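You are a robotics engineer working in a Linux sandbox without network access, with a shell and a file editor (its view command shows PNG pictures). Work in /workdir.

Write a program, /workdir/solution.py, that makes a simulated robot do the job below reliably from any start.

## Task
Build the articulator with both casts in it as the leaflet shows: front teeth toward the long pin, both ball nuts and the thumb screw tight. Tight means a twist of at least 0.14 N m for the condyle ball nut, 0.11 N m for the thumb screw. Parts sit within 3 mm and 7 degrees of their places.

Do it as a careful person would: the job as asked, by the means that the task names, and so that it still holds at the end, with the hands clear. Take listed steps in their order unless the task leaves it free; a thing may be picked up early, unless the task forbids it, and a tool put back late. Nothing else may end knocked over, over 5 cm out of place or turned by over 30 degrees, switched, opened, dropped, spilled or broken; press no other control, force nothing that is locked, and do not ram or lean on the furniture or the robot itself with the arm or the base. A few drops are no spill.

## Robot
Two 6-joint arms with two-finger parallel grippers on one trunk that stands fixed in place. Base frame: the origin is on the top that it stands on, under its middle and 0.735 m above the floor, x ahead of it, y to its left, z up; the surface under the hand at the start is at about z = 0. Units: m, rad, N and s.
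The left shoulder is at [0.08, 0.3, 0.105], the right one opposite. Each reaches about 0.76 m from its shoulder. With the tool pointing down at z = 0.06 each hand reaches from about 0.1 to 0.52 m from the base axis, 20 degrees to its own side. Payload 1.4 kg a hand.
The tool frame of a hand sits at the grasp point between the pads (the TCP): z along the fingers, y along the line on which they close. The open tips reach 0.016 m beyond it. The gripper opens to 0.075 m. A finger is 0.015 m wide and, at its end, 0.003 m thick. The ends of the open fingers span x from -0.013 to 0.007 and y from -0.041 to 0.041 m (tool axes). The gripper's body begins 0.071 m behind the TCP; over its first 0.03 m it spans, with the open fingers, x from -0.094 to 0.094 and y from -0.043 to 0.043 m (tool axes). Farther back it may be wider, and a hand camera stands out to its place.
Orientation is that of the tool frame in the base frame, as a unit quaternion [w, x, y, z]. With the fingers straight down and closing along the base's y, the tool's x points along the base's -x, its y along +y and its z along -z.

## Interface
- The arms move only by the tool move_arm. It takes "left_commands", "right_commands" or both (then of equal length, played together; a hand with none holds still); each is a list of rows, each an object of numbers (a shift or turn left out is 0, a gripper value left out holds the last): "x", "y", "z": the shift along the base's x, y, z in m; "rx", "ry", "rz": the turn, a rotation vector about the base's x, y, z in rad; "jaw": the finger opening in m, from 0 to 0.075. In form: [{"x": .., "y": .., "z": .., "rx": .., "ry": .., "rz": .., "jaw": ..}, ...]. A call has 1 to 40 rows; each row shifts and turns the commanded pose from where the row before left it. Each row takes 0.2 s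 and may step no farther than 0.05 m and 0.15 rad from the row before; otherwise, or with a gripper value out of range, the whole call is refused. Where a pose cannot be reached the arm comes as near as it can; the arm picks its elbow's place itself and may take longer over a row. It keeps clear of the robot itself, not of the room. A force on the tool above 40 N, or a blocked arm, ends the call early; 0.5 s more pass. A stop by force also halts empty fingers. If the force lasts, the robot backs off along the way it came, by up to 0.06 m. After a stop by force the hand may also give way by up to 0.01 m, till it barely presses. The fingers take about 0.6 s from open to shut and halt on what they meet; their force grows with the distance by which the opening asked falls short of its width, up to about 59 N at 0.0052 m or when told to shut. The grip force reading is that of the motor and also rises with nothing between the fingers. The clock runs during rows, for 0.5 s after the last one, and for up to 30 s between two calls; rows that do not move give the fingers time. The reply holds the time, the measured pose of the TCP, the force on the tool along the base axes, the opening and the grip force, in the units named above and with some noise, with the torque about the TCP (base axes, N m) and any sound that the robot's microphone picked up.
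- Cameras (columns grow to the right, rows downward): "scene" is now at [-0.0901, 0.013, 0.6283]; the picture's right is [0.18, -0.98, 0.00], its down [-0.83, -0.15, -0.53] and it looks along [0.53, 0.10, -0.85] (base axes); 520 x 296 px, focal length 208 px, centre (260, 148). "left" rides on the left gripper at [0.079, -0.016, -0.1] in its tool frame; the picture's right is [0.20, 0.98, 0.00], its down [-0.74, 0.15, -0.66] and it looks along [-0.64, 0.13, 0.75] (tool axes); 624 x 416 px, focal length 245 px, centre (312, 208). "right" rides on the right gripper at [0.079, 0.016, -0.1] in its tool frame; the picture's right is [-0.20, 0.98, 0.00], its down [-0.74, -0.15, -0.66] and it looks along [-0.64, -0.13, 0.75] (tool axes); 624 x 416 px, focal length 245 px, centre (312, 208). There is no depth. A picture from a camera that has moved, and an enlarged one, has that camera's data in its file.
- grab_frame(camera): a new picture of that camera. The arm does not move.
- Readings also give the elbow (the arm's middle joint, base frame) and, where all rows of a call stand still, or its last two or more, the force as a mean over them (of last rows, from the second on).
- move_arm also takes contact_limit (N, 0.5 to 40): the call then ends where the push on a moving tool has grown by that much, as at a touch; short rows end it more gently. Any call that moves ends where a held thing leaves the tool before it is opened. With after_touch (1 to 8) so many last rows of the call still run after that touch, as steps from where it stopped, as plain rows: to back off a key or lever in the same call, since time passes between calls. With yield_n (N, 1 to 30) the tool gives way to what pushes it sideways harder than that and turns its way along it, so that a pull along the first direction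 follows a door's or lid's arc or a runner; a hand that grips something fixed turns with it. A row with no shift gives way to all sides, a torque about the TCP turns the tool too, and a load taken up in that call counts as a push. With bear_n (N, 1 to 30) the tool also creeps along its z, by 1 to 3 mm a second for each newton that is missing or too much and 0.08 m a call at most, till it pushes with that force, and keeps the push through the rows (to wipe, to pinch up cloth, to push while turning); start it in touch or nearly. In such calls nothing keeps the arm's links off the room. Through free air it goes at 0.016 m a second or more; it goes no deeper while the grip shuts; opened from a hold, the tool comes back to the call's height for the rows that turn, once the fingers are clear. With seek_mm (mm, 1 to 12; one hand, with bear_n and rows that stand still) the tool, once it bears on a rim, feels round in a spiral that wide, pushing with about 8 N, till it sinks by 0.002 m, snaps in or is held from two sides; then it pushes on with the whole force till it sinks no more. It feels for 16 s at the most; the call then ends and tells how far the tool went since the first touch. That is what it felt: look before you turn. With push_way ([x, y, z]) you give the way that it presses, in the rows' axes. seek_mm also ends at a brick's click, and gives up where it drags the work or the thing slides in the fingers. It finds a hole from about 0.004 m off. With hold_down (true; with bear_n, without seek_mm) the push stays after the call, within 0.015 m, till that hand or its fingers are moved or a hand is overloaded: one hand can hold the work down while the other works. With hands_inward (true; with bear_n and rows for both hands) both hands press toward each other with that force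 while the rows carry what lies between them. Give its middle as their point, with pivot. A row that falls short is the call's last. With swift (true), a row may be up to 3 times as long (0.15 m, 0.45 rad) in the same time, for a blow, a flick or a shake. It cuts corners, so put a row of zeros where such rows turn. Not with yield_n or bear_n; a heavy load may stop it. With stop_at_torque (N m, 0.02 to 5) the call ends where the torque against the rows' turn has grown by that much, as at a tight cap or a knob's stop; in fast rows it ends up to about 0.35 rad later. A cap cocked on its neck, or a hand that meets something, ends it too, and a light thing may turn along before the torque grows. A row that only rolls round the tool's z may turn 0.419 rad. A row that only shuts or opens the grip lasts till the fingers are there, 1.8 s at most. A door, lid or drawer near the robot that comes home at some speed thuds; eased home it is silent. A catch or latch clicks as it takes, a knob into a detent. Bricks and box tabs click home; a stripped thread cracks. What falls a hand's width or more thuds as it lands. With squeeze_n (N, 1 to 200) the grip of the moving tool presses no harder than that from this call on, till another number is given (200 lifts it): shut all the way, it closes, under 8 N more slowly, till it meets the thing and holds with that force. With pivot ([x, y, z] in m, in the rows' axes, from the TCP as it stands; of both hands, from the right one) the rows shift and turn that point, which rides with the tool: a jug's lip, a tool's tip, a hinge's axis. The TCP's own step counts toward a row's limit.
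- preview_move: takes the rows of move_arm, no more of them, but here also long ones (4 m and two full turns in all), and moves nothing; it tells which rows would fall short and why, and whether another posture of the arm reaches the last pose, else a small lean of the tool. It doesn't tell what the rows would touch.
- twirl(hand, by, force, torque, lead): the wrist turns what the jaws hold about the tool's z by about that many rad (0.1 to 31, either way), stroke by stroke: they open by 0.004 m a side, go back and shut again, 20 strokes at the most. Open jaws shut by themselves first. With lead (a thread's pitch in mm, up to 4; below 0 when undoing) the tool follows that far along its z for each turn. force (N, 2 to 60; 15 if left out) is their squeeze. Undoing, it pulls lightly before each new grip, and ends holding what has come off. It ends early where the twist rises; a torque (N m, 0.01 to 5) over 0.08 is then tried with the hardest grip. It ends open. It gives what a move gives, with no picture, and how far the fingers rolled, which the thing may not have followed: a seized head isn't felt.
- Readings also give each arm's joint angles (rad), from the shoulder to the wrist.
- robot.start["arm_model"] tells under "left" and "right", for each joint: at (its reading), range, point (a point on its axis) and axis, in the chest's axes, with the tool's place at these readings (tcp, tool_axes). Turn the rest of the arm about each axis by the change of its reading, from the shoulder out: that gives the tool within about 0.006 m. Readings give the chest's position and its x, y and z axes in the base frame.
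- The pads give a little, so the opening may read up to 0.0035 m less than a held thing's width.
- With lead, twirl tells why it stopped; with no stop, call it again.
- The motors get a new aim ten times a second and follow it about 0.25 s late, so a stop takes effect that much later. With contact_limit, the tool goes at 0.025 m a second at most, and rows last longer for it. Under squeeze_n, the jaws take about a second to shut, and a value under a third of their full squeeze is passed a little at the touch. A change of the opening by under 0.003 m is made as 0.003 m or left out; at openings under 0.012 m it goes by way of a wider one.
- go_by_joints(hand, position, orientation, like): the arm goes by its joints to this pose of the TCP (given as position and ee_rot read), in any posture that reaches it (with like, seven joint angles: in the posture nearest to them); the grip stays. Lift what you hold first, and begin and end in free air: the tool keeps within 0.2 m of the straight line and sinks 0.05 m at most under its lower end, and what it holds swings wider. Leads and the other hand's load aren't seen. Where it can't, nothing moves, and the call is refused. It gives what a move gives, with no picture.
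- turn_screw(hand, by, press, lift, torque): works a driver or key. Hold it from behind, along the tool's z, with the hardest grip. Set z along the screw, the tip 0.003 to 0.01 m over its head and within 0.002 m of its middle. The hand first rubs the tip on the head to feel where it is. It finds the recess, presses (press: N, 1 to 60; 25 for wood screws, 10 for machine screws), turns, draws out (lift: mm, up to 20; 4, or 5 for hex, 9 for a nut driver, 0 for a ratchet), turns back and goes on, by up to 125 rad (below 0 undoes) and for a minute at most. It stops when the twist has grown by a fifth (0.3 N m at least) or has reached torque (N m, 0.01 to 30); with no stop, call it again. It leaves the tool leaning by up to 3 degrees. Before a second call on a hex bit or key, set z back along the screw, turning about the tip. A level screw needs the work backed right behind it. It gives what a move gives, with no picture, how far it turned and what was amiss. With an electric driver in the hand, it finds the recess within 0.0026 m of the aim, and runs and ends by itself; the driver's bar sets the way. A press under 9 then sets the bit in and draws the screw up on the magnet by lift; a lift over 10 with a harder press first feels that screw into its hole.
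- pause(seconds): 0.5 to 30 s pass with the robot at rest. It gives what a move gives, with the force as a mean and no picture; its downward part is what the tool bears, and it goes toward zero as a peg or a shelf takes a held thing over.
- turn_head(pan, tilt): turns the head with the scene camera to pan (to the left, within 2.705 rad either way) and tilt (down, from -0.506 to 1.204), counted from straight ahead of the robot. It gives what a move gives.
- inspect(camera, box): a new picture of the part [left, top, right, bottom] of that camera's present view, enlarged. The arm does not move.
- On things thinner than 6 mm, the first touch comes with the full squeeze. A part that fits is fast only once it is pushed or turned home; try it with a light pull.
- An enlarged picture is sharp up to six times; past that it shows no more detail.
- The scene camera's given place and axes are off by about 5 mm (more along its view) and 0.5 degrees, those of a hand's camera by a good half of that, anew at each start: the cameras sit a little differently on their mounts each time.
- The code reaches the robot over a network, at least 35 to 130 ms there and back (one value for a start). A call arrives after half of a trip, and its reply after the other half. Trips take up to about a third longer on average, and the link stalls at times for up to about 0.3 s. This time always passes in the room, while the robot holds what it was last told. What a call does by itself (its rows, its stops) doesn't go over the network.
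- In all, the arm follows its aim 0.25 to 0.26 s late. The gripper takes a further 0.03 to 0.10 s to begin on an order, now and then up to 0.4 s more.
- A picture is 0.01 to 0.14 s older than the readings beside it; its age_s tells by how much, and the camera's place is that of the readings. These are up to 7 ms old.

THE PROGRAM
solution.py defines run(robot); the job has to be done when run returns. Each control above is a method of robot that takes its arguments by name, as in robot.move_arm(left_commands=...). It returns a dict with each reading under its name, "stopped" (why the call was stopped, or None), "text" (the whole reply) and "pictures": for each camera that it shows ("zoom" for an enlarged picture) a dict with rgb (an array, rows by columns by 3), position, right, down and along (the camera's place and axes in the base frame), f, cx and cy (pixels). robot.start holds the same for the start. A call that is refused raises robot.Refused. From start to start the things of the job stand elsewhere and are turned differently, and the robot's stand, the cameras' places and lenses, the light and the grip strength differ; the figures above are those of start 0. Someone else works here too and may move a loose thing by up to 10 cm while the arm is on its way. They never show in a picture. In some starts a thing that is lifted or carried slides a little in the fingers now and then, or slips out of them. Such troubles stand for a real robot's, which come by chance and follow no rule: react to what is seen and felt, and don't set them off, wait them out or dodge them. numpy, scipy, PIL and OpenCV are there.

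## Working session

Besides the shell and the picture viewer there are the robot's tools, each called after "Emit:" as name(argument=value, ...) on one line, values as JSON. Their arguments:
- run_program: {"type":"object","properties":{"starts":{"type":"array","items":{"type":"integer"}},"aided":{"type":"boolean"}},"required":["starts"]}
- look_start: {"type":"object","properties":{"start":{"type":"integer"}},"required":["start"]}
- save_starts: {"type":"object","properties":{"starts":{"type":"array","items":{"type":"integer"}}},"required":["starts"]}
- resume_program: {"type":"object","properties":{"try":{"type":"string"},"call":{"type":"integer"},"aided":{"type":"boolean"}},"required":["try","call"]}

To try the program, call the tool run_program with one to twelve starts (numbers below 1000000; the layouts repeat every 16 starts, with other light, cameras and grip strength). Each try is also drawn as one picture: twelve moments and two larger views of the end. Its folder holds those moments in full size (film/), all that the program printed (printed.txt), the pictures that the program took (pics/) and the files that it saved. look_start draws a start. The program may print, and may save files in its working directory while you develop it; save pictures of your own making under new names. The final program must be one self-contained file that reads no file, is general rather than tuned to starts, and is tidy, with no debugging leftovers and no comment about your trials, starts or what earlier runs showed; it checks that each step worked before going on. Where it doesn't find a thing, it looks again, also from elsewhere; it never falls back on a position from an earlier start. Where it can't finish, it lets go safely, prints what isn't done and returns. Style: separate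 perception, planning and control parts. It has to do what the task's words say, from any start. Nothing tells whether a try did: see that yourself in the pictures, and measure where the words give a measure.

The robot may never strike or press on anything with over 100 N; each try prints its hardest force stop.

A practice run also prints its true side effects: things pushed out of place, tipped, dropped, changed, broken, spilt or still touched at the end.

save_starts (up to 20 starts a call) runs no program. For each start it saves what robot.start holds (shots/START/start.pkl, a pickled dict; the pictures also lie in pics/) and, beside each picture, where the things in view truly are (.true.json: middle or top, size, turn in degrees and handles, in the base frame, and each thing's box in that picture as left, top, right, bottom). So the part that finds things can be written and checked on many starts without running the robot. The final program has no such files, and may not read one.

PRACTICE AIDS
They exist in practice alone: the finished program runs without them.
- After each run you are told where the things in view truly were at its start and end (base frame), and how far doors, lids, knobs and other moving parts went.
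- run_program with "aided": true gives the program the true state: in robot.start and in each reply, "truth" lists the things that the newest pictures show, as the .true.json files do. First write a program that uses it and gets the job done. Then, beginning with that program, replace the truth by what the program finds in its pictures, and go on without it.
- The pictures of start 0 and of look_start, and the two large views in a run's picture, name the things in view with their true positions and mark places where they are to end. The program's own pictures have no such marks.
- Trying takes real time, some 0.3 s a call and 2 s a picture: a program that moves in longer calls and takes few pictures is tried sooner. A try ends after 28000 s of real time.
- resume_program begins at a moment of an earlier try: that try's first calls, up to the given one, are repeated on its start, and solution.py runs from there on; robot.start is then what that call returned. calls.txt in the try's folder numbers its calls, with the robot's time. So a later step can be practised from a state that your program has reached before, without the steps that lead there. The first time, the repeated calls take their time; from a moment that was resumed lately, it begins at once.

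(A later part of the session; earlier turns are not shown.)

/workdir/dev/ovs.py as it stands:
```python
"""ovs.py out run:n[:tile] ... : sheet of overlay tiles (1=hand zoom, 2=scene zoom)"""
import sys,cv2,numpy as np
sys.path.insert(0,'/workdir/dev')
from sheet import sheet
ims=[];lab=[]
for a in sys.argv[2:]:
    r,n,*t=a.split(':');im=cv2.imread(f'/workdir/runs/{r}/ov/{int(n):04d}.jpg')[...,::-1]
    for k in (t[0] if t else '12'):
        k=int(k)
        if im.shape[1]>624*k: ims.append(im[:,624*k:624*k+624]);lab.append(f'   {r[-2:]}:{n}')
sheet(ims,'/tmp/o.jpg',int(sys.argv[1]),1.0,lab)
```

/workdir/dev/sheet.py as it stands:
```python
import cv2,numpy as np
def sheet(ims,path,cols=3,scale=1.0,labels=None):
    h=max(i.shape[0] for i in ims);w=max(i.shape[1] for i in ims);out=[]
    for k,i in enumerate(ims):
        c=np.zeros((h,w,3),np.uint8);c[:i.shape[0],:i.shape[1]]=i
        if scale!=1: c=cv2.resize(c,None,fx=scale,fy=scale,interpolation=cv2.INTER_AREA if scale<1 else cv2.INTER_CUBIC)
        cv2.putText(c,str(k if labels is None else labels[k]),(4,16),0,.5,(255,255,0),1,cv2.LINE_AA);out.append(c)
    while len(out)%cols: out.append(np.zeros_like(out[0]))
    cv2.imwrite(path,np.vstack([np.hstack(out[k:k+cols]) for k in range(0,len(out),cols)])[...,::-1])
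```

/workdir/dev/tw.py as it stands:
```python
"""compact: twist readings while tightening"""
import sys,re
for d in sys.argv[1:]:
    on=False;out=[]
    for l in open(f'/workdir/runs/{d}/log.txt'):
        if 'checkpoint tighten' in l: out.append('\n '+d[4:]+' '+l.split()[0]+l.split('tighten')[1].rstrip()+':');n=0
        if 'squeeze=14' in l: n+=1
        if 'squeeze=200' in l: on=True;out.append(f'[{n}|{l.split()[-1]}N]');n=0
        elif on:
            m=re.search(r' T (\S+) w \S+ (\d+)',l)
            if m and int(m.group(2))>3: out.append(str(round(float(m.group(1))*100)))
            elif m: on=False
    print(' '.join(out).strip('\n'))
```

```bash
cd /workdir; python3 dev/tw.py $(ls runs | grep ^022_) 2>&1 | tail -40; cat dev/lg.sh; dev/lg.sh 022_start48 380 560 | cut -c1-170
```

```text
 start48 244 ball nut: [17|59N] 7 7 9 9 6 3 4 4 0 7 7 16 [0|59N] 18 30 37 4
 start49 207 ball nut: [16|57N] 6 9 7 5 4 8 9 4 2 6 4 7 [0|58N] 3 3 8 4 2 9 1 6 4 3 8 5 [0|57N] 15 21 20 33 6 
 start49 391 ball nut: [15|57N] 8 4 4 4 3 5 8 6 1 5 4 3 [0|57N] 6 5 0 4 1 2 8 2 3 2 5 7 [0|57N] 3 6 5 4 2 1 5 7 4 4 2 9 [0|57N] 6 16 17 18 30 31 5 
 start49 972 thumb screw: [16|57N] 5 4 2 7 0 2 4 6 2 2 0 5 [0|57N] 4 2 -2 7 6 3 0 3 1 3 0 1 [0|57N] 8 7 10 13 26 5
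 start50 226 ball nut: [17|50N] 5 6 5 2 3 5 5 6 6 2 6 9 [0|50N] 15 11 29 35 11 
 start50 404 ball nut: [13|50N] 3 2 1 3 2 6 2 3 5 5 5 2 [0|50N] 1 2 4 5 -2 3 7 2 9 8 9 5 [0|50N] 3 8 2 2 1 3 3 2 3 5 10 -1 [0|50N] 0 7 8 4 0 4 3 3 7 2 4 3 [0|50N] 0 3 4 4 5 4 6 6 4 4 7 5 [0|50N] 6 11 24 30 29 24 27 21 16 20 26 40 11 
 start50 1009 thumb screw: [17|50N] 2 3 2 8 7 1 4 3 3 6 7 7 [0|50N] 2 3 1 5 6 5 9 6 3 2 6 5 [0|50N] 5 4 2 6 7 12 19 24 27 0
 start51 222 ball nut: [14|52N] 1 5 6 2 5 3 4 3 9 3 6 6 [0|52N] 3 4 5 6 5 1 6 3 4 4 7 0 [0|52N] 2 3 4 0 1 5 5 0 1 3 1 4 [0|52N] 6 5 5 1 4 3 5 3 4 4 4 8 [0|52N] 14 18 30 28 27 18 16 17 9 31 10 
 start51 434 ball nut: [15|52N] 3 3 4 3 0 3 6 1 1 2 1 5 [0|52N] 3 3 7 4 3 4 4 3 5 3 5 2 [0|52N] 5 3 2 3 6 1 2 8 3 3 2 2 [0|51N] 8 7 20 20 19 28 29 37 11 
 start51 1103 thumb screw: [15|52N] 5 4 3 4 5 2 1 5 5 3 4 3 [0|52N] 0 4 5 9 3 3 5 1 4 8 6 -1 [0|52N] 1 2 1 3 4 7 3 4 5 9 6 3 [0|52N] 4 9 18 6 15 15 22 20 30 4
 start52 217 ball nut: [14|51N] 0 8 -2 2 2 4 5 1 7 9 4 0 [0|51N] 4 4 4 2 4 2 1 3 4 5 4 4 [0|51N] 4 6 4 0 2 6 1 4 1 3 -3 3 [0|51N] 4 4 3 2 3 3 6 1 2 6 3 6 [0|51N] 1 8 11 11 18 26 26 33 8 
 start52 428 ball nut: [14|51N] 0 -1 1 4 1 4 1 3 3 1 -5 4 [0|51N] 5 1 2 4 -1 3 6 -1 3 1 3 7 [0|51N] 2 0 7 5 3 1 5 2 6 -5 4 4 [0|51N] 2 4 -1 7 5 2 3 4 0 2 -2 3 [0|51N] 3 9 9 25 31 8
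 start54 291 ball nut: [16|52N] 3 3 5 12 -1 5 4 2 8 6 4 3 [0|52N] 2 -1 3 4 7 2 6 8 7 15 4 9 6 [0|52N] 11 13 16 20 18 16 20 23 21 21 23 23 31 10 
 start54 486 ball nut: [13|52N] 3 2 7 3 5 8 13 6 3 4 3 2 [0|52N] 4 2 6 3 6 6 1 4 3 3 6 6 [0|52N] 3 8 6 -1 7 5 2 0 4 2 7 4 [0|52N] 6 5 1 4 5 11 6 8 7 6 6 7 [0|52N] 3 1 3 5 2 4 8 3 4 1 0 5 [0|51N] 3 9 11 22 33 14 
 start54 1068 thumb screw: [16|52N] 4 3 3 2 -4 6 4 4 2 3 5 3 [0|52N] 3 7 5 3 2 9 2 5 3 3 5 4 [0|52N] 1 4 10 14 15 15 19 21 27 5
 start56 256 ball nut: [16|55N] 4 2 3 2 5 6 5 3 0 2 7 -3 [0|56N] 2 2 1 3 5 -1 3 4 3 0 0 4 [0|55N] 4 10 16 23 24 29 28 25 25 21 23 18 17 15 32 10 
 start56 456 ball nut: [16|55N] 5 5 5 -4 1 5 2 5 6 3 1 5 [0|55N] -3 3 3 2 5 5 0 6 4 8 -1 0 [0|55N] 11 10 18 29 24 34 17 
 start56 1115 thumb screw: [16|55N] 5 6 2 6 4 8 3 9 -1 5 4 5 [0|56N] 4 3 4 4 4 5 5 2 1 8 5 4 [0|55N] 3 6 7 16 16 20 23 29 1
 start57 259 ball nut: [15|51N] 4 7 6 5 8 4 8 5 8 6 7 4 [0|51N] 10 8 2 4 4 8 8 8 5 8 5 8 [0|51N] 1 7 5 3 6 4 4 4 4 5 4 12 [0|51N] 15 26 28 28 38 7 
 start57 458 ball nut: [15|52N] 6 1 6 6 6 2 5 4 5 6 4 6 [0|51N] 6 5 1 6 1 4 5 5 3 2 3 4 [0|51N] 3 4 1 3 0 7 2 -1 3 4 4 9 [0|51N] 7 14 20 19 28 25 28 27 23 18 20 14 11 30 35 10 
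 start57 1149 thumb screw: [16|51N] 4 7 5 3 6 8 8 5 4 3 4 6 [0|51N] 5 5 5 4 6 6 2 3 6 5 3 4 [0|51N] -2 3 6 0 3 7 5 7 3 7 5 4 [0|50N] 8 1 10 12 22 19 25 26 3
 start59 355 ball nut: [14|52N] 4 7 1 4 5 2 6 6 5 6 8 4 [0|51N] 2 4 4 4 3 7 6 6 4 7 3 4 [0|52N] 3 1 -1 4 3 1 0 5 3 3 6 0 [0|52N] 7 3 4 3 8 4 12 14 13 5 7 11 8 [0|53N] 9 14 14 13 19 14 18 22 20 18 23 22 27 24 25 29 31 9 
 start59 574 ball nut: [13|52N] 3 7 -1 4 2 1 5 7 4 0 4 2 [0|52N] 5 6 0 2 4 3 8 5 4 -1 5 -1 [0|52N] 8 6 0 5 3 4 3 4 2 6 2 -1 [0|52N] 0 2 3 2 0 4 2 2 5 -1 6 6 [0|52N] 5 4 5 7 7 6 2 5 4 8 5 3 [0|52N] 1 8 8 16 27 27 42 10 
 start59 1223 thumb screw: [16|52N] 7 6 7 5 4 5 5 5 8 2 6 2 [0|52N] 6 5 8 3 5 5 4 3 6 4 2 6 [0|52N] 3 6 9 16 21 25 32 11
 start60 234 ball nut: [15|59N] 2 2 3 3 1 5 5 9 0 5 9 4 [0|60N] 7 9 6 3 10 5 5 5 3 9 8 7 [0|59N] 1 6 4 3 3 7 4 4 1 5 6 7 [0|59N] 4 12 26 31 -3 
 start60 425 ball nut: [15|59N] 0 6 3 3 3 -1 6 4 1 5 6 7 [0|59N] 6 2 3 4 5 1 -1 6 7 4 6 2 [0|59N] -2 1 1 7 3 8 0 2 8 2 4 8 [0|59N] 4 9 23 26 35 0 
 start60 966 thumb screw: [16|59N] 6 3 9 6 6 1 5 2 1 1 4 5 [0|59N] 5 6 4 2 4 7 1 7 1 4 4 4 [0|59N] 4 6 16 11 17 19 26 2
 start61 248 ball nut: [14|59N] 5 6 4 -1 5 4 5 4 1 3 2 4 [0|59N] 2 -1 3 3 1 1 5 2 3 7 3 1 [0|59N] 2 4 8 4 8 8 6 3 3 4 2 2 [0|59N] 2 4 2 2 6 3 7 3 7 7 7 3 [0|58N] 10 7 23 22 31 -2 
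 start61 455 ball nut: [14|59N] -1 1 2 3 1 5 5 4 7 2 4 -4 [0|58N] 8 0 5 6 3 5 1 2 2 7 7 6 [0|59N] 3 5 3 1 2 2 -4 3 2 5 1 6 [0|59N] 5 7 1 2 5 2 4 -1 1 3 3 -2 [0|59N] 7 11 22 21 30 37 21 
 start61 1041 thumb screw: [16|59N] 4 6 3 6 1 1 4 5 2 5 5 7 [0|59N] 0 5 5 -1 1 4 5 5 3 4 4 4 [0|59N] 6 7 5 14 16 19 25 26 6
 start62 227 ball nut: [14|58N] 5 2 6 5 7 7 7 6 10 6 5 3 [0|58N] 3 5 2 2 6 4 5 4 5 6 6 5 [0|58N] 3 -1 4 0 2 11 4 0 2 9 5 4 [0|43N] 6 2 4 1 8 1 4 3 5 4 1 6 [0|45N] 4 7 6 5 3 5 2 5 5 2 2 3 [0|45N] 2 1 1 1 3 5 8 3 4 3 6 3 [0|45N] 4 7 1 4 5 5 3 3 8 6 5 6 [0|44N] 5 5 3 4 7 6 3 -3 1 1 6 1 
 start62 469 ball nut: [0|58N] 10 26 29 35 12 
 start62 570 ball nut: [12|58N] 3 6 5 -1 1 4 2 -1 2 1 4 10 [0|58N] 3 1 1 4 6 5 6 1 1 7 3 5 [0|58N] 2 0 4 3 7 6 2 5 5 5 3 3 [0|58N] 2 4 4 5 5 6 -3 0 7 2 2 0 [0|58N] 6 -1 2 9 3 1 2 7 1 7 5 0 [0|58N] 1 2 3 4 4 3 3 6 -1 3 10 8 [0|58N] 10 21 10 23 26 33 10 
 start62 1179 thumb screw: [16|59N] 6 1 2 6 4 0 4 5 3 4 6 5 [0|58N] 1 5 7 9 2 4 -1 7 5 5 3 7 [0|58N] 5 5 9 7 11 28 10
#!/bin/bash
# short log of a run
awk -v a=${2:-0} -v b=${3:-99999} '$1>=a && $1<=b || $1!~/^[0-9]/' /workdir/runs/$1/log.txt | grep -v -E '   m [^O]*[0-9]  $|   look|confirm|126 1 False' | cut -d' ' -f1,3- | sed 's/  */ /g' | cut -c1-150
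396 == checkpoint place ball nut
396 !! TEST DROP ball nut
398 m l=10 [-25.3 267.5 22.9 -1.3 12.0 17.2] F [-2 -0 -2] T 0.0 w 18.5 34 left OUT: row 3 (row 3: joint 4 at its end (1 is at the shoulder); short by 
399 m l=2 [-25.3 267.5 22.9 -1.1 12.0 17.1] F [-2 -0 -1] T -0.01 w 30.4 0 heard: thud
400 m l=3 [-25.7 267.7 23.0 -1.1 12.1 17.1] F [-1 -0 -1] T 0.02 w 30.4 0 left OUT: row 1 (row 1: joint 4 at its end (1 is at the shoulder); short by 0
430 catch_up ball nut [-23.1 1.9 9.1 -2.5 -16.6 -1.1]
437 !! Trying again: the ball nut doesn't sit right.
437 == checkpoint recover 
439 == checkpoint pick ball nut
439 grasp left tilt 15 heading -7 width 20/34 2s
442 catch_up ball nut [9.7 1.3 3.0 .0 9.8 1.9]
446 catch_up ball nut [3.1 -2.2 -4.4 -.1 -2.3 5.4]
446 !! Trying again: the ball nut is not where it was.
446 == checkpoint recover 
448 == checkpoint pick ball nut
448 grasp left tilt 15 heading -44 width 20/34 1s
451 !! Trying again: the ball nut is not where it was.
451 == checkpoint recover 
455 search ball nut 36 1 False 0s
455 search ball nut 36 30 False 0s
457 search ball nut 24 1 False 0s
457 search ball nut 24 30 False 0s
459 search ball nut 39 1 False 0s
459 search ball nut 39 30 False 0s
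461 search ball nut 38 1 False 0s
461 search ball nut 38 30 False 1s
464 search ball nut 44 1 False 0s
464 search ball nut 44 30 False 0s
469 search ball nut 39 1 True [390 378 13] 0s
469 == checkpoint pick ball nut
469 grasp left tilt 15 heading 54 width 20/34 1s
472 catch_up ball nut [5.9 3.9 .0 25.3 -4.8 2.2]
477 !! Trying again: the ball nut is not where it was.
477 == checkpoint recover 
482 search ball nut 42 1 False 0s
483 search ball nut 42 30 True [403 383 17] 0s
483 == checkpoint pick ball nut
483 grasp left tilt 55 heading 19 width 20/34 via [388 305 8] [.0 .0 1.0] 7s
502 !! Trying again: the ball nut lies badly in the fingers.
502 == checkpoint recover 
536 == checkpoint pick ball nut
536 grasp left tilt 65 heading 128 width 20/34 via [380 381 8] [.0 .0 1.0] 9s
550 !! Trying again: the ball nut lies badly in the fingers.
550 == checkpoint recover 
```

```bash
cd /workdir; sed -n '/^466 /,/^537 /p' runs/022_start48/log.txt | cut -d' ' -f1,3- | sed 's/  */ /g' | cut -c1-150; ls runs/022_start48/ov | awk -F. '$1>=464 && $1<=560' | tr '\n' ' '
```

```text
466 search ball nut 126 1 False 0s
467 m l=9 [.1 -.6 .0 .5 .1 -.1] F [0 -1 2] T 0.06 w 74.9 0 
468 look l 1 0.92 [-.4 .8 .3] 
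469 search ball nut 39 1 True [390 378 13] 0s
469 == checkpoint pick ball nut
469 grasp left tilt 15 heading 54 width 20/34 1s
470 m l=12 [-3.1 -1.9 -.5 .1 .5 -.2] F [-1 -1 -1] T -0.03 w 34.1 0 
472 catch_up ball nut [5.9 3.9 .0 25.3 -4.8 2.2]
472 look l 2 0.79 [-.7 .5 -.4] 
472 confirm ball nut 0.82/222
473 m l=9 [.6 1.3 2.1 -.1 -.2 .1] F [-1 1 1] T -0.04 w 34.1 0 
474 m l=13 [.4 1.7 -.3 .1 .0 .3] F [-0 -0 0] T 0.01 w 34.1 0 
475 m l=10 [.2 .8 -.9 .0 -.1 -.0] F [-0 0 -1] T -0.01 w 34.1 0 
477 look l 2 0.71 [-2.1 1.3 .7] {'ball nut': (0.56, 249)}
477 confirm ball nut 0.56/249
477 !! Trying again: the ball nut is not where it was.
477 == checkpoint recover 
478 m l=2 [.3 .2 -.3 -.0 -.1 -.0] F [1 -0 -1] T 0.02 w 34.1 0 
479 m r=2 [.0 .0 .0 .0 -.0 .0] F [0 -0 1] T 0.02 w 74.9 0 
480 m l=11 [-1.2 -.9 -1.5 .1 .3 -.0] F [0 -1 0] T 0.05 w 74.6 0 
481 look l 1 0.92 [-.7 .1 .5] 
482 search ball nut 42 1 False 0s
483 search ball nut 42 30 True [403 383 17] 0s
483 == checkpoint pick ball nut
483 grasp left tilt 55 heading 19 width 20/34 via [388 305 8] [.0 .0 1.0] 7s
484 m l=11 [1.6 -1.2 2.8 -.3 -.4 -.3] F [-0 0 1] T -0.03 w 33.8 0 
486 look l 2 0.93 [.2 -1.8 1.3] 
486 confirm ball nut 0.99/241
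487 m l=4 [1.0 -1.7 2.4 -.0 -.2 -.4] F [1 -1 1] T -0.05 w 33.8 0 
488 m l=12 [.1 -.1 .8 -.1 .1 .0] F [0 -0 -0] T 0.02 w 33.8 0 
490 look l 2 0.92 [-.8 1.3 .5] 
490 confirm ball nut 0.99/236
491 m l=10 [.2 .2 -.9 .1 -.1 .3] F [-0 0 1] T 0.02 w 33.8 0 
492 m l=10 [-.5 .6 -1.0 -.0 -.0 .1] F [1 1 0] T -0.03 w 33.8 0 
493 m l=10 [-.9 .2 -.2 .0 .3 .2] F [-2 -0 -1] T -0.02 w 33.8 0 
495 look l 2 0.91 [-.1 .2 .0] 
495 confirm ball nut 0.99/233
496 m l=10 [.7 -.2 -.0 .1 -.3 -.3] F [-1 -0 -0] T -0.04 w 33.8 0 
498 look l 2 0.92 [.2 -.6 .1] 
498 confirm ball nut 0.99/235
499 m squeeze=40.0 l=2 [.6 .1 .1 .0 -.2 -.0] F [1 -0 0] T -0.04 w 18.5 35 
500 m l=5 [-1.7 -1.2 -4.6 -.2 .6 -.0] F [1 1 -1] T -0.08 w 18.5 35 
502 look l 2 0.88 [-.5 .9 -.2] load 0.99/184 mv 0.3,0.1 base [-1.2 .3 .0]
502 !! Trying again: the ball nut lies badly in the fingers.
502 == checkpoint recover 
503 m l=2 [-.3 -.2 -.7 -.1 .0 -.0] F [1 0 -1] T -0.04 w 18.5 34 
504 m l=2 [.0 .0 .0 -.0 -.0 -.0] F [1 1 0] T -0.01 w 18.5 34 
505 m l=2 [.0 .0 .0 -.0 -.0 -.0] F [1 0 -0] T -0.04 w 18.5 35 
506 m l=2 [.0 .0 .0 -.0 -.0 -.0] F [1 0 0] T -0.04 w 18.5 34 
507 m l=2 [.0 .0 .0 -.0 -.0 -.0] F [1 0 0] T -0.02 w 18.5 34 
508 m l=2 [.0 .0 .0 -.0 -.0 -.0] F [1 0 -0] T -0.01 w 18.5 35 
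509 m l=2 [.0 .0 .0 -.0 -.0 -.0] F [1 0 0] T -0.05 w 18.5 35 
510 m l=2 [.0 .0 .0 -.0 -.0 -.0] F [1 0 -0] T -0.03 w 18.5 34 
511 m l=2 [.0 .0 .0 -.0 -.0 -.0] F [1 0 0] T 0.0 w 18.5 34 
512 m l=2 [.0 .0 .0 -.0 -.0 -.0] F [1 0 -0] T -0.03 w 18.5 34 
513 m l=2 [.0 .0 .0 -.0 -.0 -.0] F [1 0 -0] T 0.0 w 18.5 35 
514 m l=18 [-1.3 .1 1.4 .0 .4 .1] F [0 0 0] T 0.01 w 18.5 35 
517 look l 3 0.94 [-2.3 .2 1.5] load 0.98/190 mv 1.0,0.4 
518 m l=11 [-.3 -.1 -.9 -.3 .1 .1] F [1 1 0] T 0.01 w 18.5 34 
521 look l 3 0.95 [-.4 1.2 -.4] load 0.98/180 mv 0.6,0.1 
522 m l=10 [-.4 -.2 -1.1 -.3 .3 .3] F [-1 -1 -0] T 0.03 w 18.5 35 
525 look l 3 0.95 [-.3 -.0 .0] load 0.98/182 mv 0.3,0.1 
526 m l=12 [.6 .5 1.0 .0 -.3 -.5] F [-1 -0 0] T 0.0 w 18.5 34 
529 look l 3 0.94 [.0 -.2 .4] load 0.98/185 mv 0.9,0.1 
530 m l=1 [-.1 .2 .3 .0 -.2 -.0] F [0 0 0] T -0.02 w 18.5 35 
531 m l=2 [-.2 .4 .3 .0 -.2 -.0] F [0 0 0] T 0.02 w 29.4 0 
532 m l=5 [-1.1 -1.0 -3.4 -.2 .4 -.1] F [-2 -1 -2] T -0.03 w 29.4 0 
535 look l 3 0.95 [-.3 .2 -.3] 
535 confirm ball nut 0.98/279
536 m r=2 [.0 .0 .0 .0 -.0 .0] F [1 -0 0] T 0.05 w 74.9 0 
536 == checkpoint pick ball nut
536 grasp left tilt 65 heading 128 width 20/34 via [380 381 8] [.0 .0 1.0] 9s
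537 m l=30 [2.4 -.1 2.2 .3 -.3 -.6] F [0 -0 1] T -0.03 w 34.3 0 
0464.jpg 0468.jpg 0472.jpg 0477.jpg 0481.jpg 0486.jpg 0490.jpg 0495.jpg 0498.jpg 0502.jpg 0517.jpg 0521.jpg 0525.jpg 0529.jpg 0535.jpg 0539.jpg 0543.jpg 0546.jpg 0550.jpg 
```

```bash
cd /workdir/dev/src; cat c_parts.py
```

```text
# Each part's frame has x toward the studs, y to the left and z up, as the part sits in the end.

def base_shape():
    plate = mirrored([(98, 62), (96.8, 66.1), (93.8, 68.8), (90, 70), (70, 70), (66.2, 68.6),
                      (63.4, 66), (62, 62), (62, 28.8), (60.3, 24.8), (57.9, 22.9), (55.3, 22.1),
                      (37.3, 22.1), (33.7, 23.1), (32, 24.3), (24.8, 31.4), (16.1, 36.7),
                      (5.7, 39.6), (-5.7, 39.6), (-16.1, 36.7), (-24.8, 31.4), (-31.8, 24.1),
                      (-33.7, 22.7), (-36.9, 22), (-56.4, 22), (-66, 19.5), (-71.5, 14.9),
                      (-74.6, 10.6), (-77, 0)])
    blocks = [rectangle(62, 98, -69, 69), rectangle(-70, 62, -22, 22), circle(39.5, sides=14),
              circle(21.5, -55, sides=12)]
    solids = [prism(plate, 2, 13.9, "blue", unused=(0,), blocks=blocks),
              peg(4.1, -59, 0, 14, 7, "none")]
    for side in (1, -1):
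        solids += [lathe([(2.8, 14), (2.8, 91), (1.8, 93)], "none", 80, 55 * side, unused=(0, 1)),
                   peg(2.9, 13 * side, 0, 14, 6, "none")]
    return Shape(*solids)


def pillar_shape():
    return Shape(lathe([(9.2, 0), (9.95, 0.8), (9.95, 58.1), (9.2, 58.9)], "none", creases=False),
                 Rim(circle(4.1, sides=24), 58.9, "hollow", weight=0.5))


def bar_shape():
    outline = mirrored([(12, 0), (12, 56.2), (10.7, 61.6), (8, 65), (5.3, 66.7), (0, 68),
                        (-5.3, 66.7), (-8, 65), (-10.7, 61.6), (-12, 56.2), (-12, 0)])
    return Shape(prism(outline, 0, 9.9, "blue"), *(hole(3.4, 0, y, 9.9, "blue") for y in (55, -55)))


def nut_shape():
    ball = [(5.8 * math.sin(a), 23.4 - 5.8 * math.cos(a)) for a in np.linspace(35, 174, 13) * DEG]
    return Shape(lathe([(10, 0), (10, 12.9), (2.6, 17.5)], "gold", unused=(2,)),
                 lathe(ball, "gold", unused=(0, -1)))


def table_shape():
    return Shape(lathe([(13.9, 0), (13.9, 11.1)], "dark", shaded=False))


PLATE = mirrored([(23, 6.4), (20.1, 17), (13, 24.2), (3, 27), (-3, 27), (-13, 24.2), (-20.1, 17),
                  (-23, 6.4)])
PLASTER = mirrored([(26.2, 24.7), (25.1, 29), (22, 32.1), (17.6, 33.1), (-2.8, 33.1), (-16.3, 29.4),
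                    (-26.4, 19.3), (-30.1, 5.6)])
STONE = mirrored([(27.2, 34.2), (24.9, 36.4), (-2.7, 36.4), (-17.1, 32.5), (-27.6, 21.9),
                  (-31.4, 7.7)])


def lower_plate_shape():
    return Shape(prism(PLATE, 0, 7.9, "dark"), *(hole(3.4, x, 0, 7.9, "dark") for x in (13, -13)),
                 *(peg(2.9, 0, y, 7.9, 5.8, "none") for y in (14, -14)))


def upper_plate_shape():
    return Shape(prism(PLATE, 0, 8.8, "orange"), hole(3, 0, 0, 8.8, "none"),
                 *(peg(2.6, x, 0, 8.8, 5.9, "none") for x in (13, -13)))


def lower_cast_shape():
    arch = [([(-12.6, 0), (-7.6, 10), (4.5, 15.6), (26.1, 18.8), (25.3, 36.2), (4.8, 36.1),
              (-15.6, 27.9), (-27.3, 17.3), (-31.9, 0)], 18.3),
            ([(-19.4, 0), (-14.4, 12.7), (3.4, 18.7), (26.3, 22.9), (26, 32.5), (5.7, 31.8),
              (-11.2, 23.5), (-24.7, 11.5), (-27, 0)], 29.4),
            ([(-22, 0), (-17.7, 11), (1.4, 21.7), (20.1, 24.5), (19.1, 30.3), (2.1, 28.1),
              (-13.1, 22.4), (-21.6, 12.7), (-23.4, 0)], 32.9)]
    pieces = [[2, 3, 4, 5], [1, 2, 5, 6], [0, 1, 6, 7, 8], [0, 15, 10, 9, 8], [15, 14, 11, 10],
              [14, 13, 12, 11]]
    return Shape(prism(PLASTER, 0, 11, "none", unused=(1,)),
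                 prism(STONE, 11.5, 17, "gold", unused=(1,)),
                 prism(rectangle(16.6, 26.6, -17, 17), 17, 19.3, "gold", unused=(0,), sides=False,
                       creases=False),
                 Solid([(mirrored(half), z) for half, z in arch], "gold", unused=(0,),
                       creases=False, weight=0.4, blocks=pieces))


def upper_cast_shape():
    return Shape(prism(PLASTER, 27.5, 34, "white", unused=(0,), shaded=False),
                 prism(1.015 * PLASTER, 23.2, 27, "white", unused=(1,), weight=0.5),
                 prism(STONE, 15.6, 22.4, "green", creases=False, weight=0.5),
                 *(hole(3.4, 0, y, 34, "white") for y in (14, -14)))


def wax_shape():
    outer = mirrored([(29.9, 17.2), (29.6, 33.3), (28.4, 35.1), (26.5, 36.1), (12.5, 35), (0, 32.3),
                      (-8.3, 29.3), (-15.5, 25.3), (-21.5, 20.3), (-26.3, 13.9), (-29.1, 7.1),
                      (-30, 0)])
    inner = mirrored([(26.4, 16.2), (26.1, 32.8), (12.9, 31.9), (0, 29), (-8.1, 25.8),
                      (-14.4, 22.1), (-19.7, 17.7), (-23.8, 11.8), (-26.2, 6), (-26.8, 0)])
    return Shape(prism(outer, 0, 11.5, "pink"), Rim(inner, 11.5, "pink", dark=False, weight=1.0))


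def upper_arm_shape():
    plate = mirrored([(92.8, 62.1), (92, 64.6), (90, 67.8), (85.3, 69.9), (74.7, 69.9), (70.4, 68.4),
                      (67.9, 65.1), (66.9, 61.8), (66.9, 20), (65.4, 17.6), (63.2, 15.3), (59.6, 14),
                      (25, 14), (21.8, 15.2), (14.6, 21.5), (8, 24.7), (0, 26), (-8, 24.7),
                      (-14.6, 21.5), (-21.8, 15.2), (-25.3, 14), (-64.2, 13.8), (-69.9, 12.5),
                      (-73.6, 9.4), (-75.6, 6.5), (-77, 0)])
    blocks = [rectangle(67, 93, -69, 69), rectangle(-73, 67, -14, 14), circle(25.7, sides=12)]
    solids = [prism(plate, 0, 9.9, "blue", blocks=blocks), hole(4.2, -59, 0, 17.8, "none"),
              lathe([(9.5, 9.9), (9.5, 17.8)], "none", -59, unused=(0,))]
    solids += [hole(3.45, x, 0, 9.9, "blue") for x in (13, 0, -13)]
    solids += [prism(rectangle(70, 90, y - 10.5, y + 10.5), 11, 16.6, "none", unused=(0,))
               for y in (55, -55)]
    return Shape(*solids)


def pin_shape():
    return Shape(lathe([(1.4, 0), (3.9, 8), (3.9, 98.3)], "none", unused=(0, 1, 2)),
                 lathe([(7.4, 98.3), (7.4, 109), (6.8, 110.4), (5.4, 111)], "pink"))


def screw_shape():
    return Shape(lathe([(12.3, 22.7), (12.3, 33.6)], "dark"),
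                 lathe([(8.3, 16.8), (8.3, 22.7)], "dark", unused=(1,)),
                 lathe([(2.9, 0.5), (2.9, 16.8)], "none", unused=(0, 1)))


def finger_shape(side):
    """A finger whose pad lies in the plane y = 0 of the tool's frame."""
    levels = [(rectangle(x0, x1, *sorted([side * y0, side * y1])), z) for z, x0, x1, y0, y1 in
              [(-50, -58.9, 9.3, 2.5, 21.1), (-13.9, -27.5, 8.6, 0.5, 6.7),
               (13.4, -4.5, 7.8, -0.2, 2.4)]]
    return Shape(Solid(levels[:2], "dark", unused=(0, 1)), Solid(levels[1:], "dark", unused=(0,)))


def wrist_shape(camera_y):
    """Boxes round the gripper's body, its motor, and the camera on its stalk."""
    boxes = [(-94, 12, -46, 46, -112, -52), (-80, -8, -36, 36, -240, -112),
             (-8, 70, -12, 12, -142, -112), (70, 106, camera_y - 18, camera_y + 18, -130, -92)]
    return Shape(*(prism(rectangle(*b[:4]), *b[4:], "none") for b in boxes), spacing=4 * MM)


BOARD_TOP = 8 * MM
BOARD = Shape(prism(rectangle(-134.7, 164.3, -399.4, 399.4), -8, 0, "none", unused=(0,), blocks=[],
                    weight=0.3), spacing=4 * MM)
LEAFLET = Shape(Solid([(rectangle(174, 184, -270, 270), 0), (rectangle(296, 306, -270, 270), 265)],
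                      "none"), spacing=4 * MM)
PILLAR_PEG = Shape(peg(2.9, 0, 0, 0, 15, "none"))
LINKS = [Shape(prism(rectangle(*b[:4]), *b[4:], "none"), spacing=6 * MM) for b in
         [(-40, 55, -42, 42, -105, 35), (-38, 38, -42, 42, 0, 300), (0, 285, -42, 42, -30, 100)]]
FINGERS = {side: finger_shape(side) for side in (1, -1)}
FINGERTIP = np.array([[-5.0, 0, 14.0], [7.8, 0, 14.0]]) * MM
WIDEST, RELEASE = 75 * MM, 9 * MM


class Grip:
    """Where a part is pinched: about the point (x, 0) of its frame, the tips down to height z.

    The fingers close along the part's y, turned by any of the headings (degrees).  The middle of
    the contact lies `depth` above the tips.
    """

    def __init__(self, width, z, x=0.0, headings=(0,), depth=5.0):
        self.width, self.z, self.x, self.depth = width * MM, z * MM, x * MM, depth * MM
        self.headings = np.r_[headings, np.add(headings, 180)] * DEG

    def cost(self, tilt):
        """A tilted pad covers less of a part, which tells most where the grip is shallow."""
        return tilt * (1.0 + 6 * MM / self.depth)


class Kind:
    """What is known of a part beforehand.

    `turns` counts the headings in which it looks alike (0 if round) and `raised` is how high it
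    waits above the board.  `place` is its origin on the part named by `on`; it first touches
    `travel` above that, and the last `thread` of that way has to be screwed.  `clarity` is below
    1 where its edges are faint.  `tips` are the angles from upright, in degrees, at which it can
    come to rest on a level top.
    """

    def __init__(self, name, shape, colour, turns=1, raised=0.0, grips=(), squeeze=40.0, on=None,
                 place=(0, 0, 0), travel=0.0, thread=0.0, torque=0.0, clarity=1.0, tips=(0,)):
        self.name, self.shape, self.colour, self.turns = name, shape, colour, turns
        self.raised, self.grips, self.squeeze = raised * MM, grips, squeeze
        self.on, self.place, self.travel = on, np.array(place, float) * MM, travel * MM
        self.thread, self.torque, self.clarity = thread * MM, torque, clarity
        self.tips = np.array(tips) * DEG

    def lying(self, tip, heading, point=(0, 0, 0)):
        """Its pose at rest on a level top, with its middle over a point of that top."""
        T = pose(rot_z(heading) @ rot_y(tip))
        return shifted(T, point - np.r_[apply(T, self.shape.middle)[:2], lowest(self.shape, T)])


ACROSS, ALL_ROUND = (90,), range(0, 180, 15)
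HOLDER = Kind("holder", Shape(prism(rectangle(-14.9, 14.9, -39.9, 39.9), 0, 29.8, "none")), None, 2)
BASE = Kind("base", base_shape(), "blue")
PILLAR = Kind("pillar", pillar_shape(), None, 0, 0, [Grip(20, 36, 0, ALL_ROUND, 11)],
              on="base", place=(80, 55, 14), travel=79, clarity=0.9, tips=(0, 90))
BAR = Kind("cross bar", bar_shape(), "blue", 2, 8, [Grip(24, -2, 0, ACROSS, 7)],
           on="base", place=(80, 0, 73), travel=20)
NUT = Kind("ball nut", nut_shape(), "gold", 0, 0, [Grip(20, 2.5, 0, ALL_ROUND)],
           on="base", place=(80, 55, 83), travel=10, thread=6.6, torque=0.14, tips=(0, 90))
TABLE = Kind("incisal table", table_shape(), None, 0, 0, [Grip(28, 2, 0, ALL_ROUND)],
             on="base", place=(-59, 0, 14.7), travel=7, tips=(0, 90))
LOWER_PLATE = Kind("lower plate", lower_plate_shape(), None, 2, 0,
                   [Grip(54, 1.7, depth=3), Grip(46, 1.7, 0, ACROSS, 3)],
                   on="base", place=(0, 0, 14), travel=6)
LOWER_CAST = Kind("lower cast", lower_cast_shape(), "gold", 1, 0, [Grip(58.6, 8, -2.1, ACROSS, 6)],
                  on="lower plate", place=(0, 0, 8), travel=6)
WAX = Kind("wax bite", wax_shape(), "pink", 1, 0, [Grip(60, 2, 0, ACROSS)], squeeze=8,
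           on="lower cast", place=(-1.7, 0, 30.1), travel=4.5)
UPPER_CAST = Kind("upper cast", upper_cast_shape(), "white", 1, 4.2,
                  [Grip(60.2, 12, -2.6, ACROSS, 6)],
                  on="wax bite", place=(1.7, 0, 7.5), travel=4.5, clarity=0.9)
UPPER_PLATE = Kind("upper plate", upper_plate_shape(), "orange", 2, 8.2,
                   [Grip(54, 1.7, depth=3.5), Grip(46, 1.7, 0, ACROSS, 3.5)],
                   on="upper cast", place=(0, 0, 34.3), travel=7)
UPPER_ARM = Kind("upper arm", upper_arm_shape(), "blue", 1, 8,
                 [Grip(28, -3, 40, depth=8), Grip(52, 0.5, 0, range(-30, 31, 10), 4.5)],
                 on="upper plate", place=(0, 0, 9), travel=10)
PIN = Kind("incisal pin", pin_shape(), "pink", 0, 0, [Grip(15, 98, 0, ALL_ROUND, 6)],
           on="upper arm", place=(-59, 0, -78), travel=96, tips=(88,))
SCREW = Kind("thumb screw", screw_shape(), None, 0, 13.5, [Grip(24.6, 22, 0, ALL_ROUND)],
             on="upper arm", place=(0, 0, -6.8), travel=16.8, thread=6.6, torque=0.11,
             tips=(90, 67, 180))
```

```bash
cd /workdir; python3 dev/ovs.py 3 022_start48:472:1 022_start48:486:1 022_start48:502:1 022_start52:1131:1 022_start52:1188:12
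```

```text
(no output)
```

View /tmp/o.jpg

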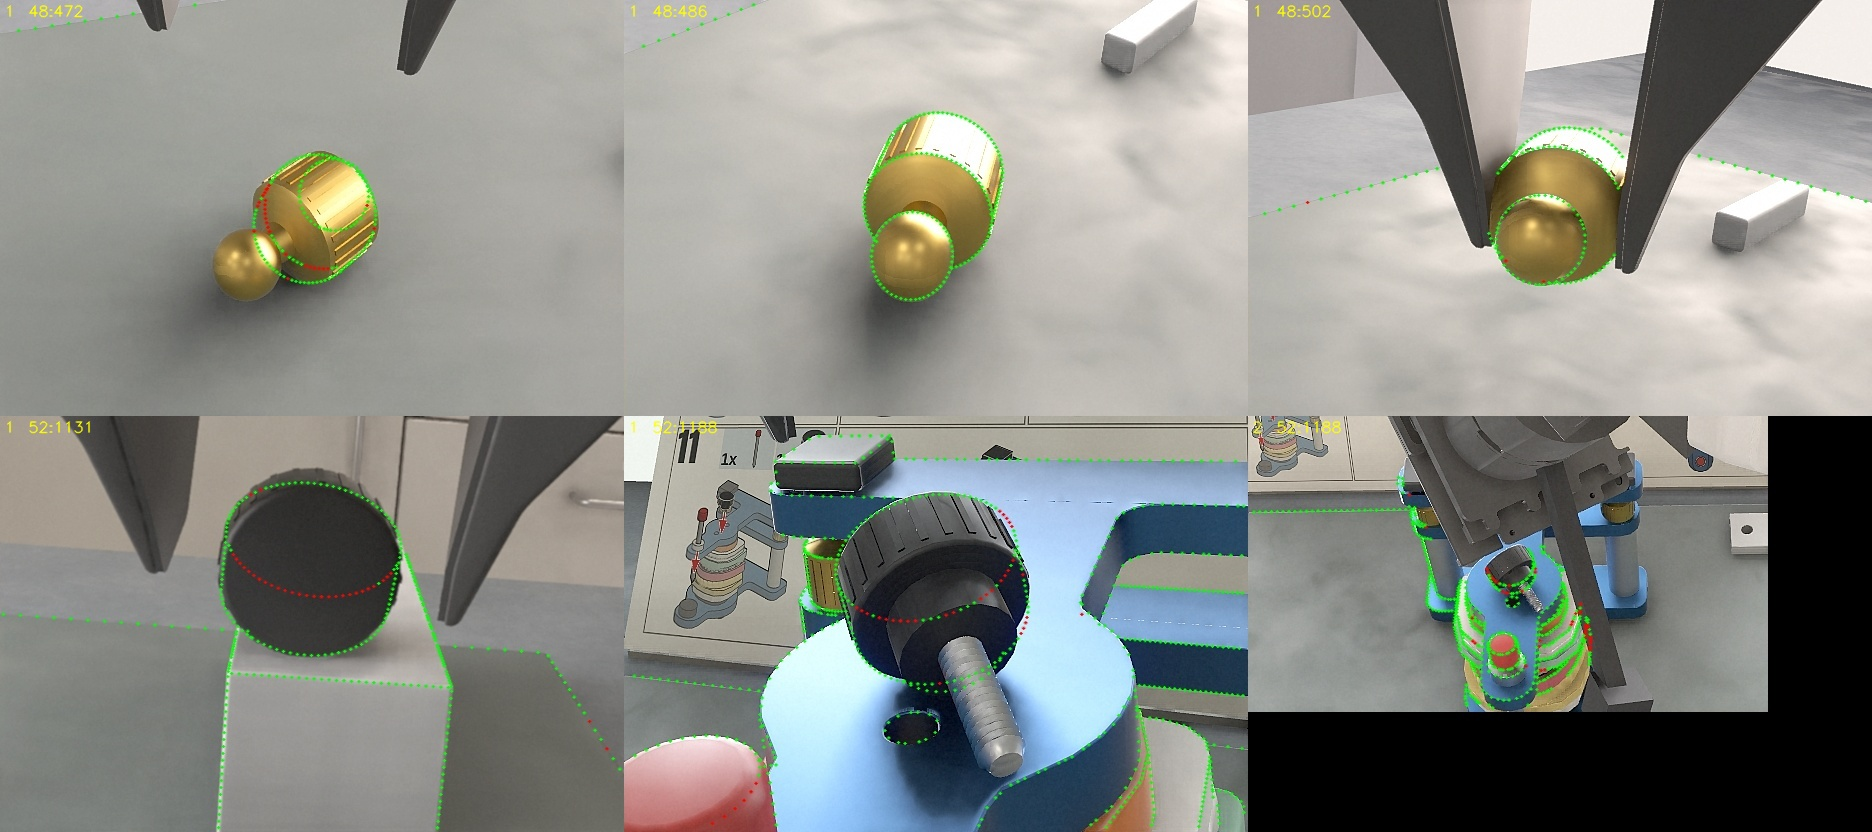

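```bash
cd /workdir; dev/lg.sh 022_start52 958 1200 | cut -c1-130;  sed -n '/^1146 /,/^1196 /p' runs/022_start52/log.txt | cut -d' ' -f1,3- | sed 's/  */ /g' | cut -c1-150
```

```text
961 == checkpoint place thumb screw
961 !! TEST DROP thumb screw
963 m l=2 [30.6 -246.5 7.7 -5.2 -7.0 -36.0] F [2 -3 2] T -0.01 w 35.8 0 heard: thud
965 !! Trying again: the thumb screw slipped out of the fingers.
965 == checkpoint recover 
972 search thumb screw 47 30 True [308 3 20] 3s
972 == checkpoint pick thumb screw
972 grasp right tilt 50 heading 60 width 25/39 via [302 -134 22] [.0 .0 1.0] 2s
994 catch_up thumb screw [3.1 1.9 -10.4 .2 2.4 .4]
1098 catch_up thumb screw [-12.9 -2.4 18.3 .1 -3.9 -2.1]
1122 catch_up thumb screw [2.2 6.9 -1.9 8.9 2.0 10.3]
1123 == checkpoint pick thumb screw
1123 grasp left tilt 35 heading -82 width 25/39 1s
1127 catch_up thumb screw [4.5 -6.1 -.0 -11.6 -9.3 -3.4]
1131 catch_up thumb screw [1.6 -6.3 2.9 -17.1 -6.5 -8.1]
1131 !! Trying again: the thumb screw is not where it was.
1131 == checkpoint recover 
1133 == checkpoint pick thumb screw
1133 grasp right tilt 40 heading 104 width 25/39 2s
1148 == checkpoint place thumb screw
1187 catch_up thumb screw [4.5 .4 -1.7 2.4 -17.3 -7.1]
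1188 !! Trying again: the thumb screw doesn't sit right.
1188 == checkpoint recover 
1190 == checkpoint pick thumb screw
1190 grasp left tilt 15 heading 21 width 25/39 2s
1194 catch_up thumb screw [8.4 2.8 -1.3 3.1 -11.9 4.3]
1194 !! Trying again: the thumb screw is not where it was.
1194 == checkpoint recover 
1196 == checkpoint pick thumb screw
1196 !! Stopped: no hand can bring the thumb screw to its place
1196 == checkpoint end
1199 !! not done: 1 ['thumb screw']
1199 final pillar [.3 -.5 .3 -.1 .3 .0]
1199 final pillar [.3 .1 .0 -.1 .2 .0]
1199 final cross bar [.7 .4 -.1 -.2 .1 -.3]
1199 final ball nut [.2 .0 .2 .0 -.6 .0]
1199 final ball nut [.1 .1 .1 .1 -.2 .0]
1199 final incisal table [-.3 -.2 -.2 -.5 -.1 .0]
1199 final lower plate [.2 .2 -.1 -.7 .3 .2]
1199 final lower cast [-.9 .1 .1 .3 .7 -.8]
1199 final wax bite [-.1 -.4 -.2 -.2 -.1 .2]
1199 final upper cast [-.1 -.7 -.1 -.2 .1 -.1]
1199 final upper plate [.5 -.2 -.1 -.5 -.3 .3]
1199 final upper arm [.4 -.5 -.2 -.1 -.0 .5]
1199 final incisal pin [-.1 -.3 .8 -.2 .1 .0]
1199 final thumb screw [16.7 3.0 2.1 5.1 -28.8 .0]
1146 m r=5 [-.1 -.6 -2.8 -.4 .5 .1] F [-1 1 -2] T -0.01 w 23.4 40 
1148 look r 2 0.87 [-.4 .2 -.1] load 0.63/211 mv 0.9,1.5 base [-1.7 .9 1.0]
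1148 == checkpoint place thumb screw
1149 m r=24 [1.7 -1.5 -4.2 -.5 .1 .2] F [2 3 1] T 0.0 w 23.4 40 
1152 look r 3 0.94 [-4.2 -.4 -3.1] load 0.71/210 mv 3.1,2.5 seat [.4 -2.8 22.6 .5 -1.9 .0] base [-.5 1.8 .1]
1153 m r=10 [-1.4 -.6 2.3 .2 .0 -.1] F [-1 -4 -2] T -0.01 w 23.4 40 
1154 m r=10 [.3 1.7 -3.5 -.1 .0 -.1] F [2 5 2] T -0.03 w 23.4 40 
1155 m r=10 [.1 -.1 2.3 -.1 -.1 .1] F [1 3 2] T -0.04 w 23.4 41 
1158 look r 3 0.93 [-.9 .0 .0] load 0.71/238 mv 3.0,1.3 seat [-3.4 -1.4 22.9 -.6 1.1 .0] base [-.3 1.8 .1]
1159 m r=10 [-1.2 .0 -.8 .1 -.0 .1] F [2 5 2] T 0.02 w 23.4 40 
1160 m r=10 [-.2 -.5 2.9 .1 .0 -.2] F [-0 -2 -1] T 0.04 w 23.4 40 
1161 m r=10 [.5 -.5 -3.1 -.3 .2 .3] F [2 5 2] T -0.01 w 23.4 40 
1164 look r 3 0.93 [-1.0 .6 -.1] load 0.72/231 mv 0.5,0.1 seat [-.3 -.4 16.9 -.2 .2 .0] base [-.2 1.6 .1]
1165 m r=10 [-.4 .8 3.8 .3 -.2 -.1] F [0 -0 -0] T -0.02 w 23.4 40 
1166 m r=10 [.2 .3 -1.6 -.1 -.1 .0] F [1 3 2] T 0.04 w 23.4 40 
1167 m r=10 [.6 -.7 -2.1 -.2 .1 -.0] F [1 5 2] T 0.0 w 23.4 40 
1170 look r 3 0.94 [.3 .1 -.1] load 0.73/238 mv 1.5,1.1 seat [-.5 -2.1 18.2 -.5 1.2 .0] base [-.4 1.6 .1]
1171 m r=10 [-.3 .0 .2 -.1 -.1 -.0] F [1 4 2] T 0.03 w 23.4 40 
1174 look r 3 0.93 [.5 -.3 -.1] load 0.70/214 mv 0.6,0.3 seat [1.1 -.4 20.1 -.0 .1 .0] base [-.6 1.9 .1]
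1175 m r=12 [-.1 -.8 .5 .2 .2 .1] F [-1 -0 -1] T -0.02 w 23.4 40 
1178 look r 3 0.93 [-1.1 .3 .1] load 0.74/199 mv 0.3,0.3 seat [-1.2 -.0 12.4 .1 -.1 .0] base [-.4 1.7 .1]
1179 m r=12 [-.1 -.3 1.6 .0 -.1 -.1] F [0 1 0] T -0.01 w 23.4 40 
1182 look r 3 0.93 [.6 -.1 .2] load 0.78/182 mv 0.2,0.1 seat [1.2 -1.0 6.5 .1 -.1 .0] base [-.8 1.8 .0]
1183 m r=1 [.0 .0 .5 -.1 -.0 -.0] F [-0 -1 -1] T -0.01 w 23.4 40 
1184 m r=2 [.4 -.1 .5 .1 .1 .1] F [0 2 1] T 0.02 w 34.4 0 
1185 m r=4 [-.6 -.5 4.3 .6 -.2 .0] F [-0 -3 -2] T 0.02 w 34.4 0 
1187 catch_up thumb screw [4.5 .4 -1.7 2.4 -17.3 -7.1]
1188 look r 3 0.92 [-1.1 -.0 .4] base [-.5 1.7 -.1]
1188 confirm thumb screw 0.80/283
1188 !! Trying again: the thumb screw doesn't sit right.
1188 == checkpoint recover 
1189 m l=2 [.1 .0 -.1 -.1 -.1 -.0] F [1 0 0] T -0.03 w 39.1 0 
1190 m r=2 [.1 .5 1.9 .4 .0 .0] F [0 3 2] T -0.03 w 34.4 0 
1190 == checkpoint pick thumb screw
1190 grasp left tilt 15 heading 21 width 25/39 2s
1191 m r=35 [.8 -.6 2.0 .3 .4 .0] F [2 -0 0] T -0.02 w 34.4 0 
1192 m l=21 [-.0 .5 -.6 -.3 .3 .5] F [2 2 0] T -0.04 w 39.1 0 
1194 catch_up thumb screw [8.4 2.8 -1.3 3.1 -11.9 4.3]
1194 look l 2 0.91 [-2.0 -1.7 .4] base [-.4 1.9 -.0]
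1194 confirm thumb screw 0.82/168
1194 !! Trying again: the thumb screw is not where it was.
1194 == checkpoint recover 
1195 m l=2 [-.0 -1.0 .1 .0 -.2 .1] F [1 -1 0] T -0.04 w 39.1 0 
1196 m r=2 [.0 .1 .0 .0 .0 -.0] F [1 -1 0] T -0.06 w 34.4 0 
```

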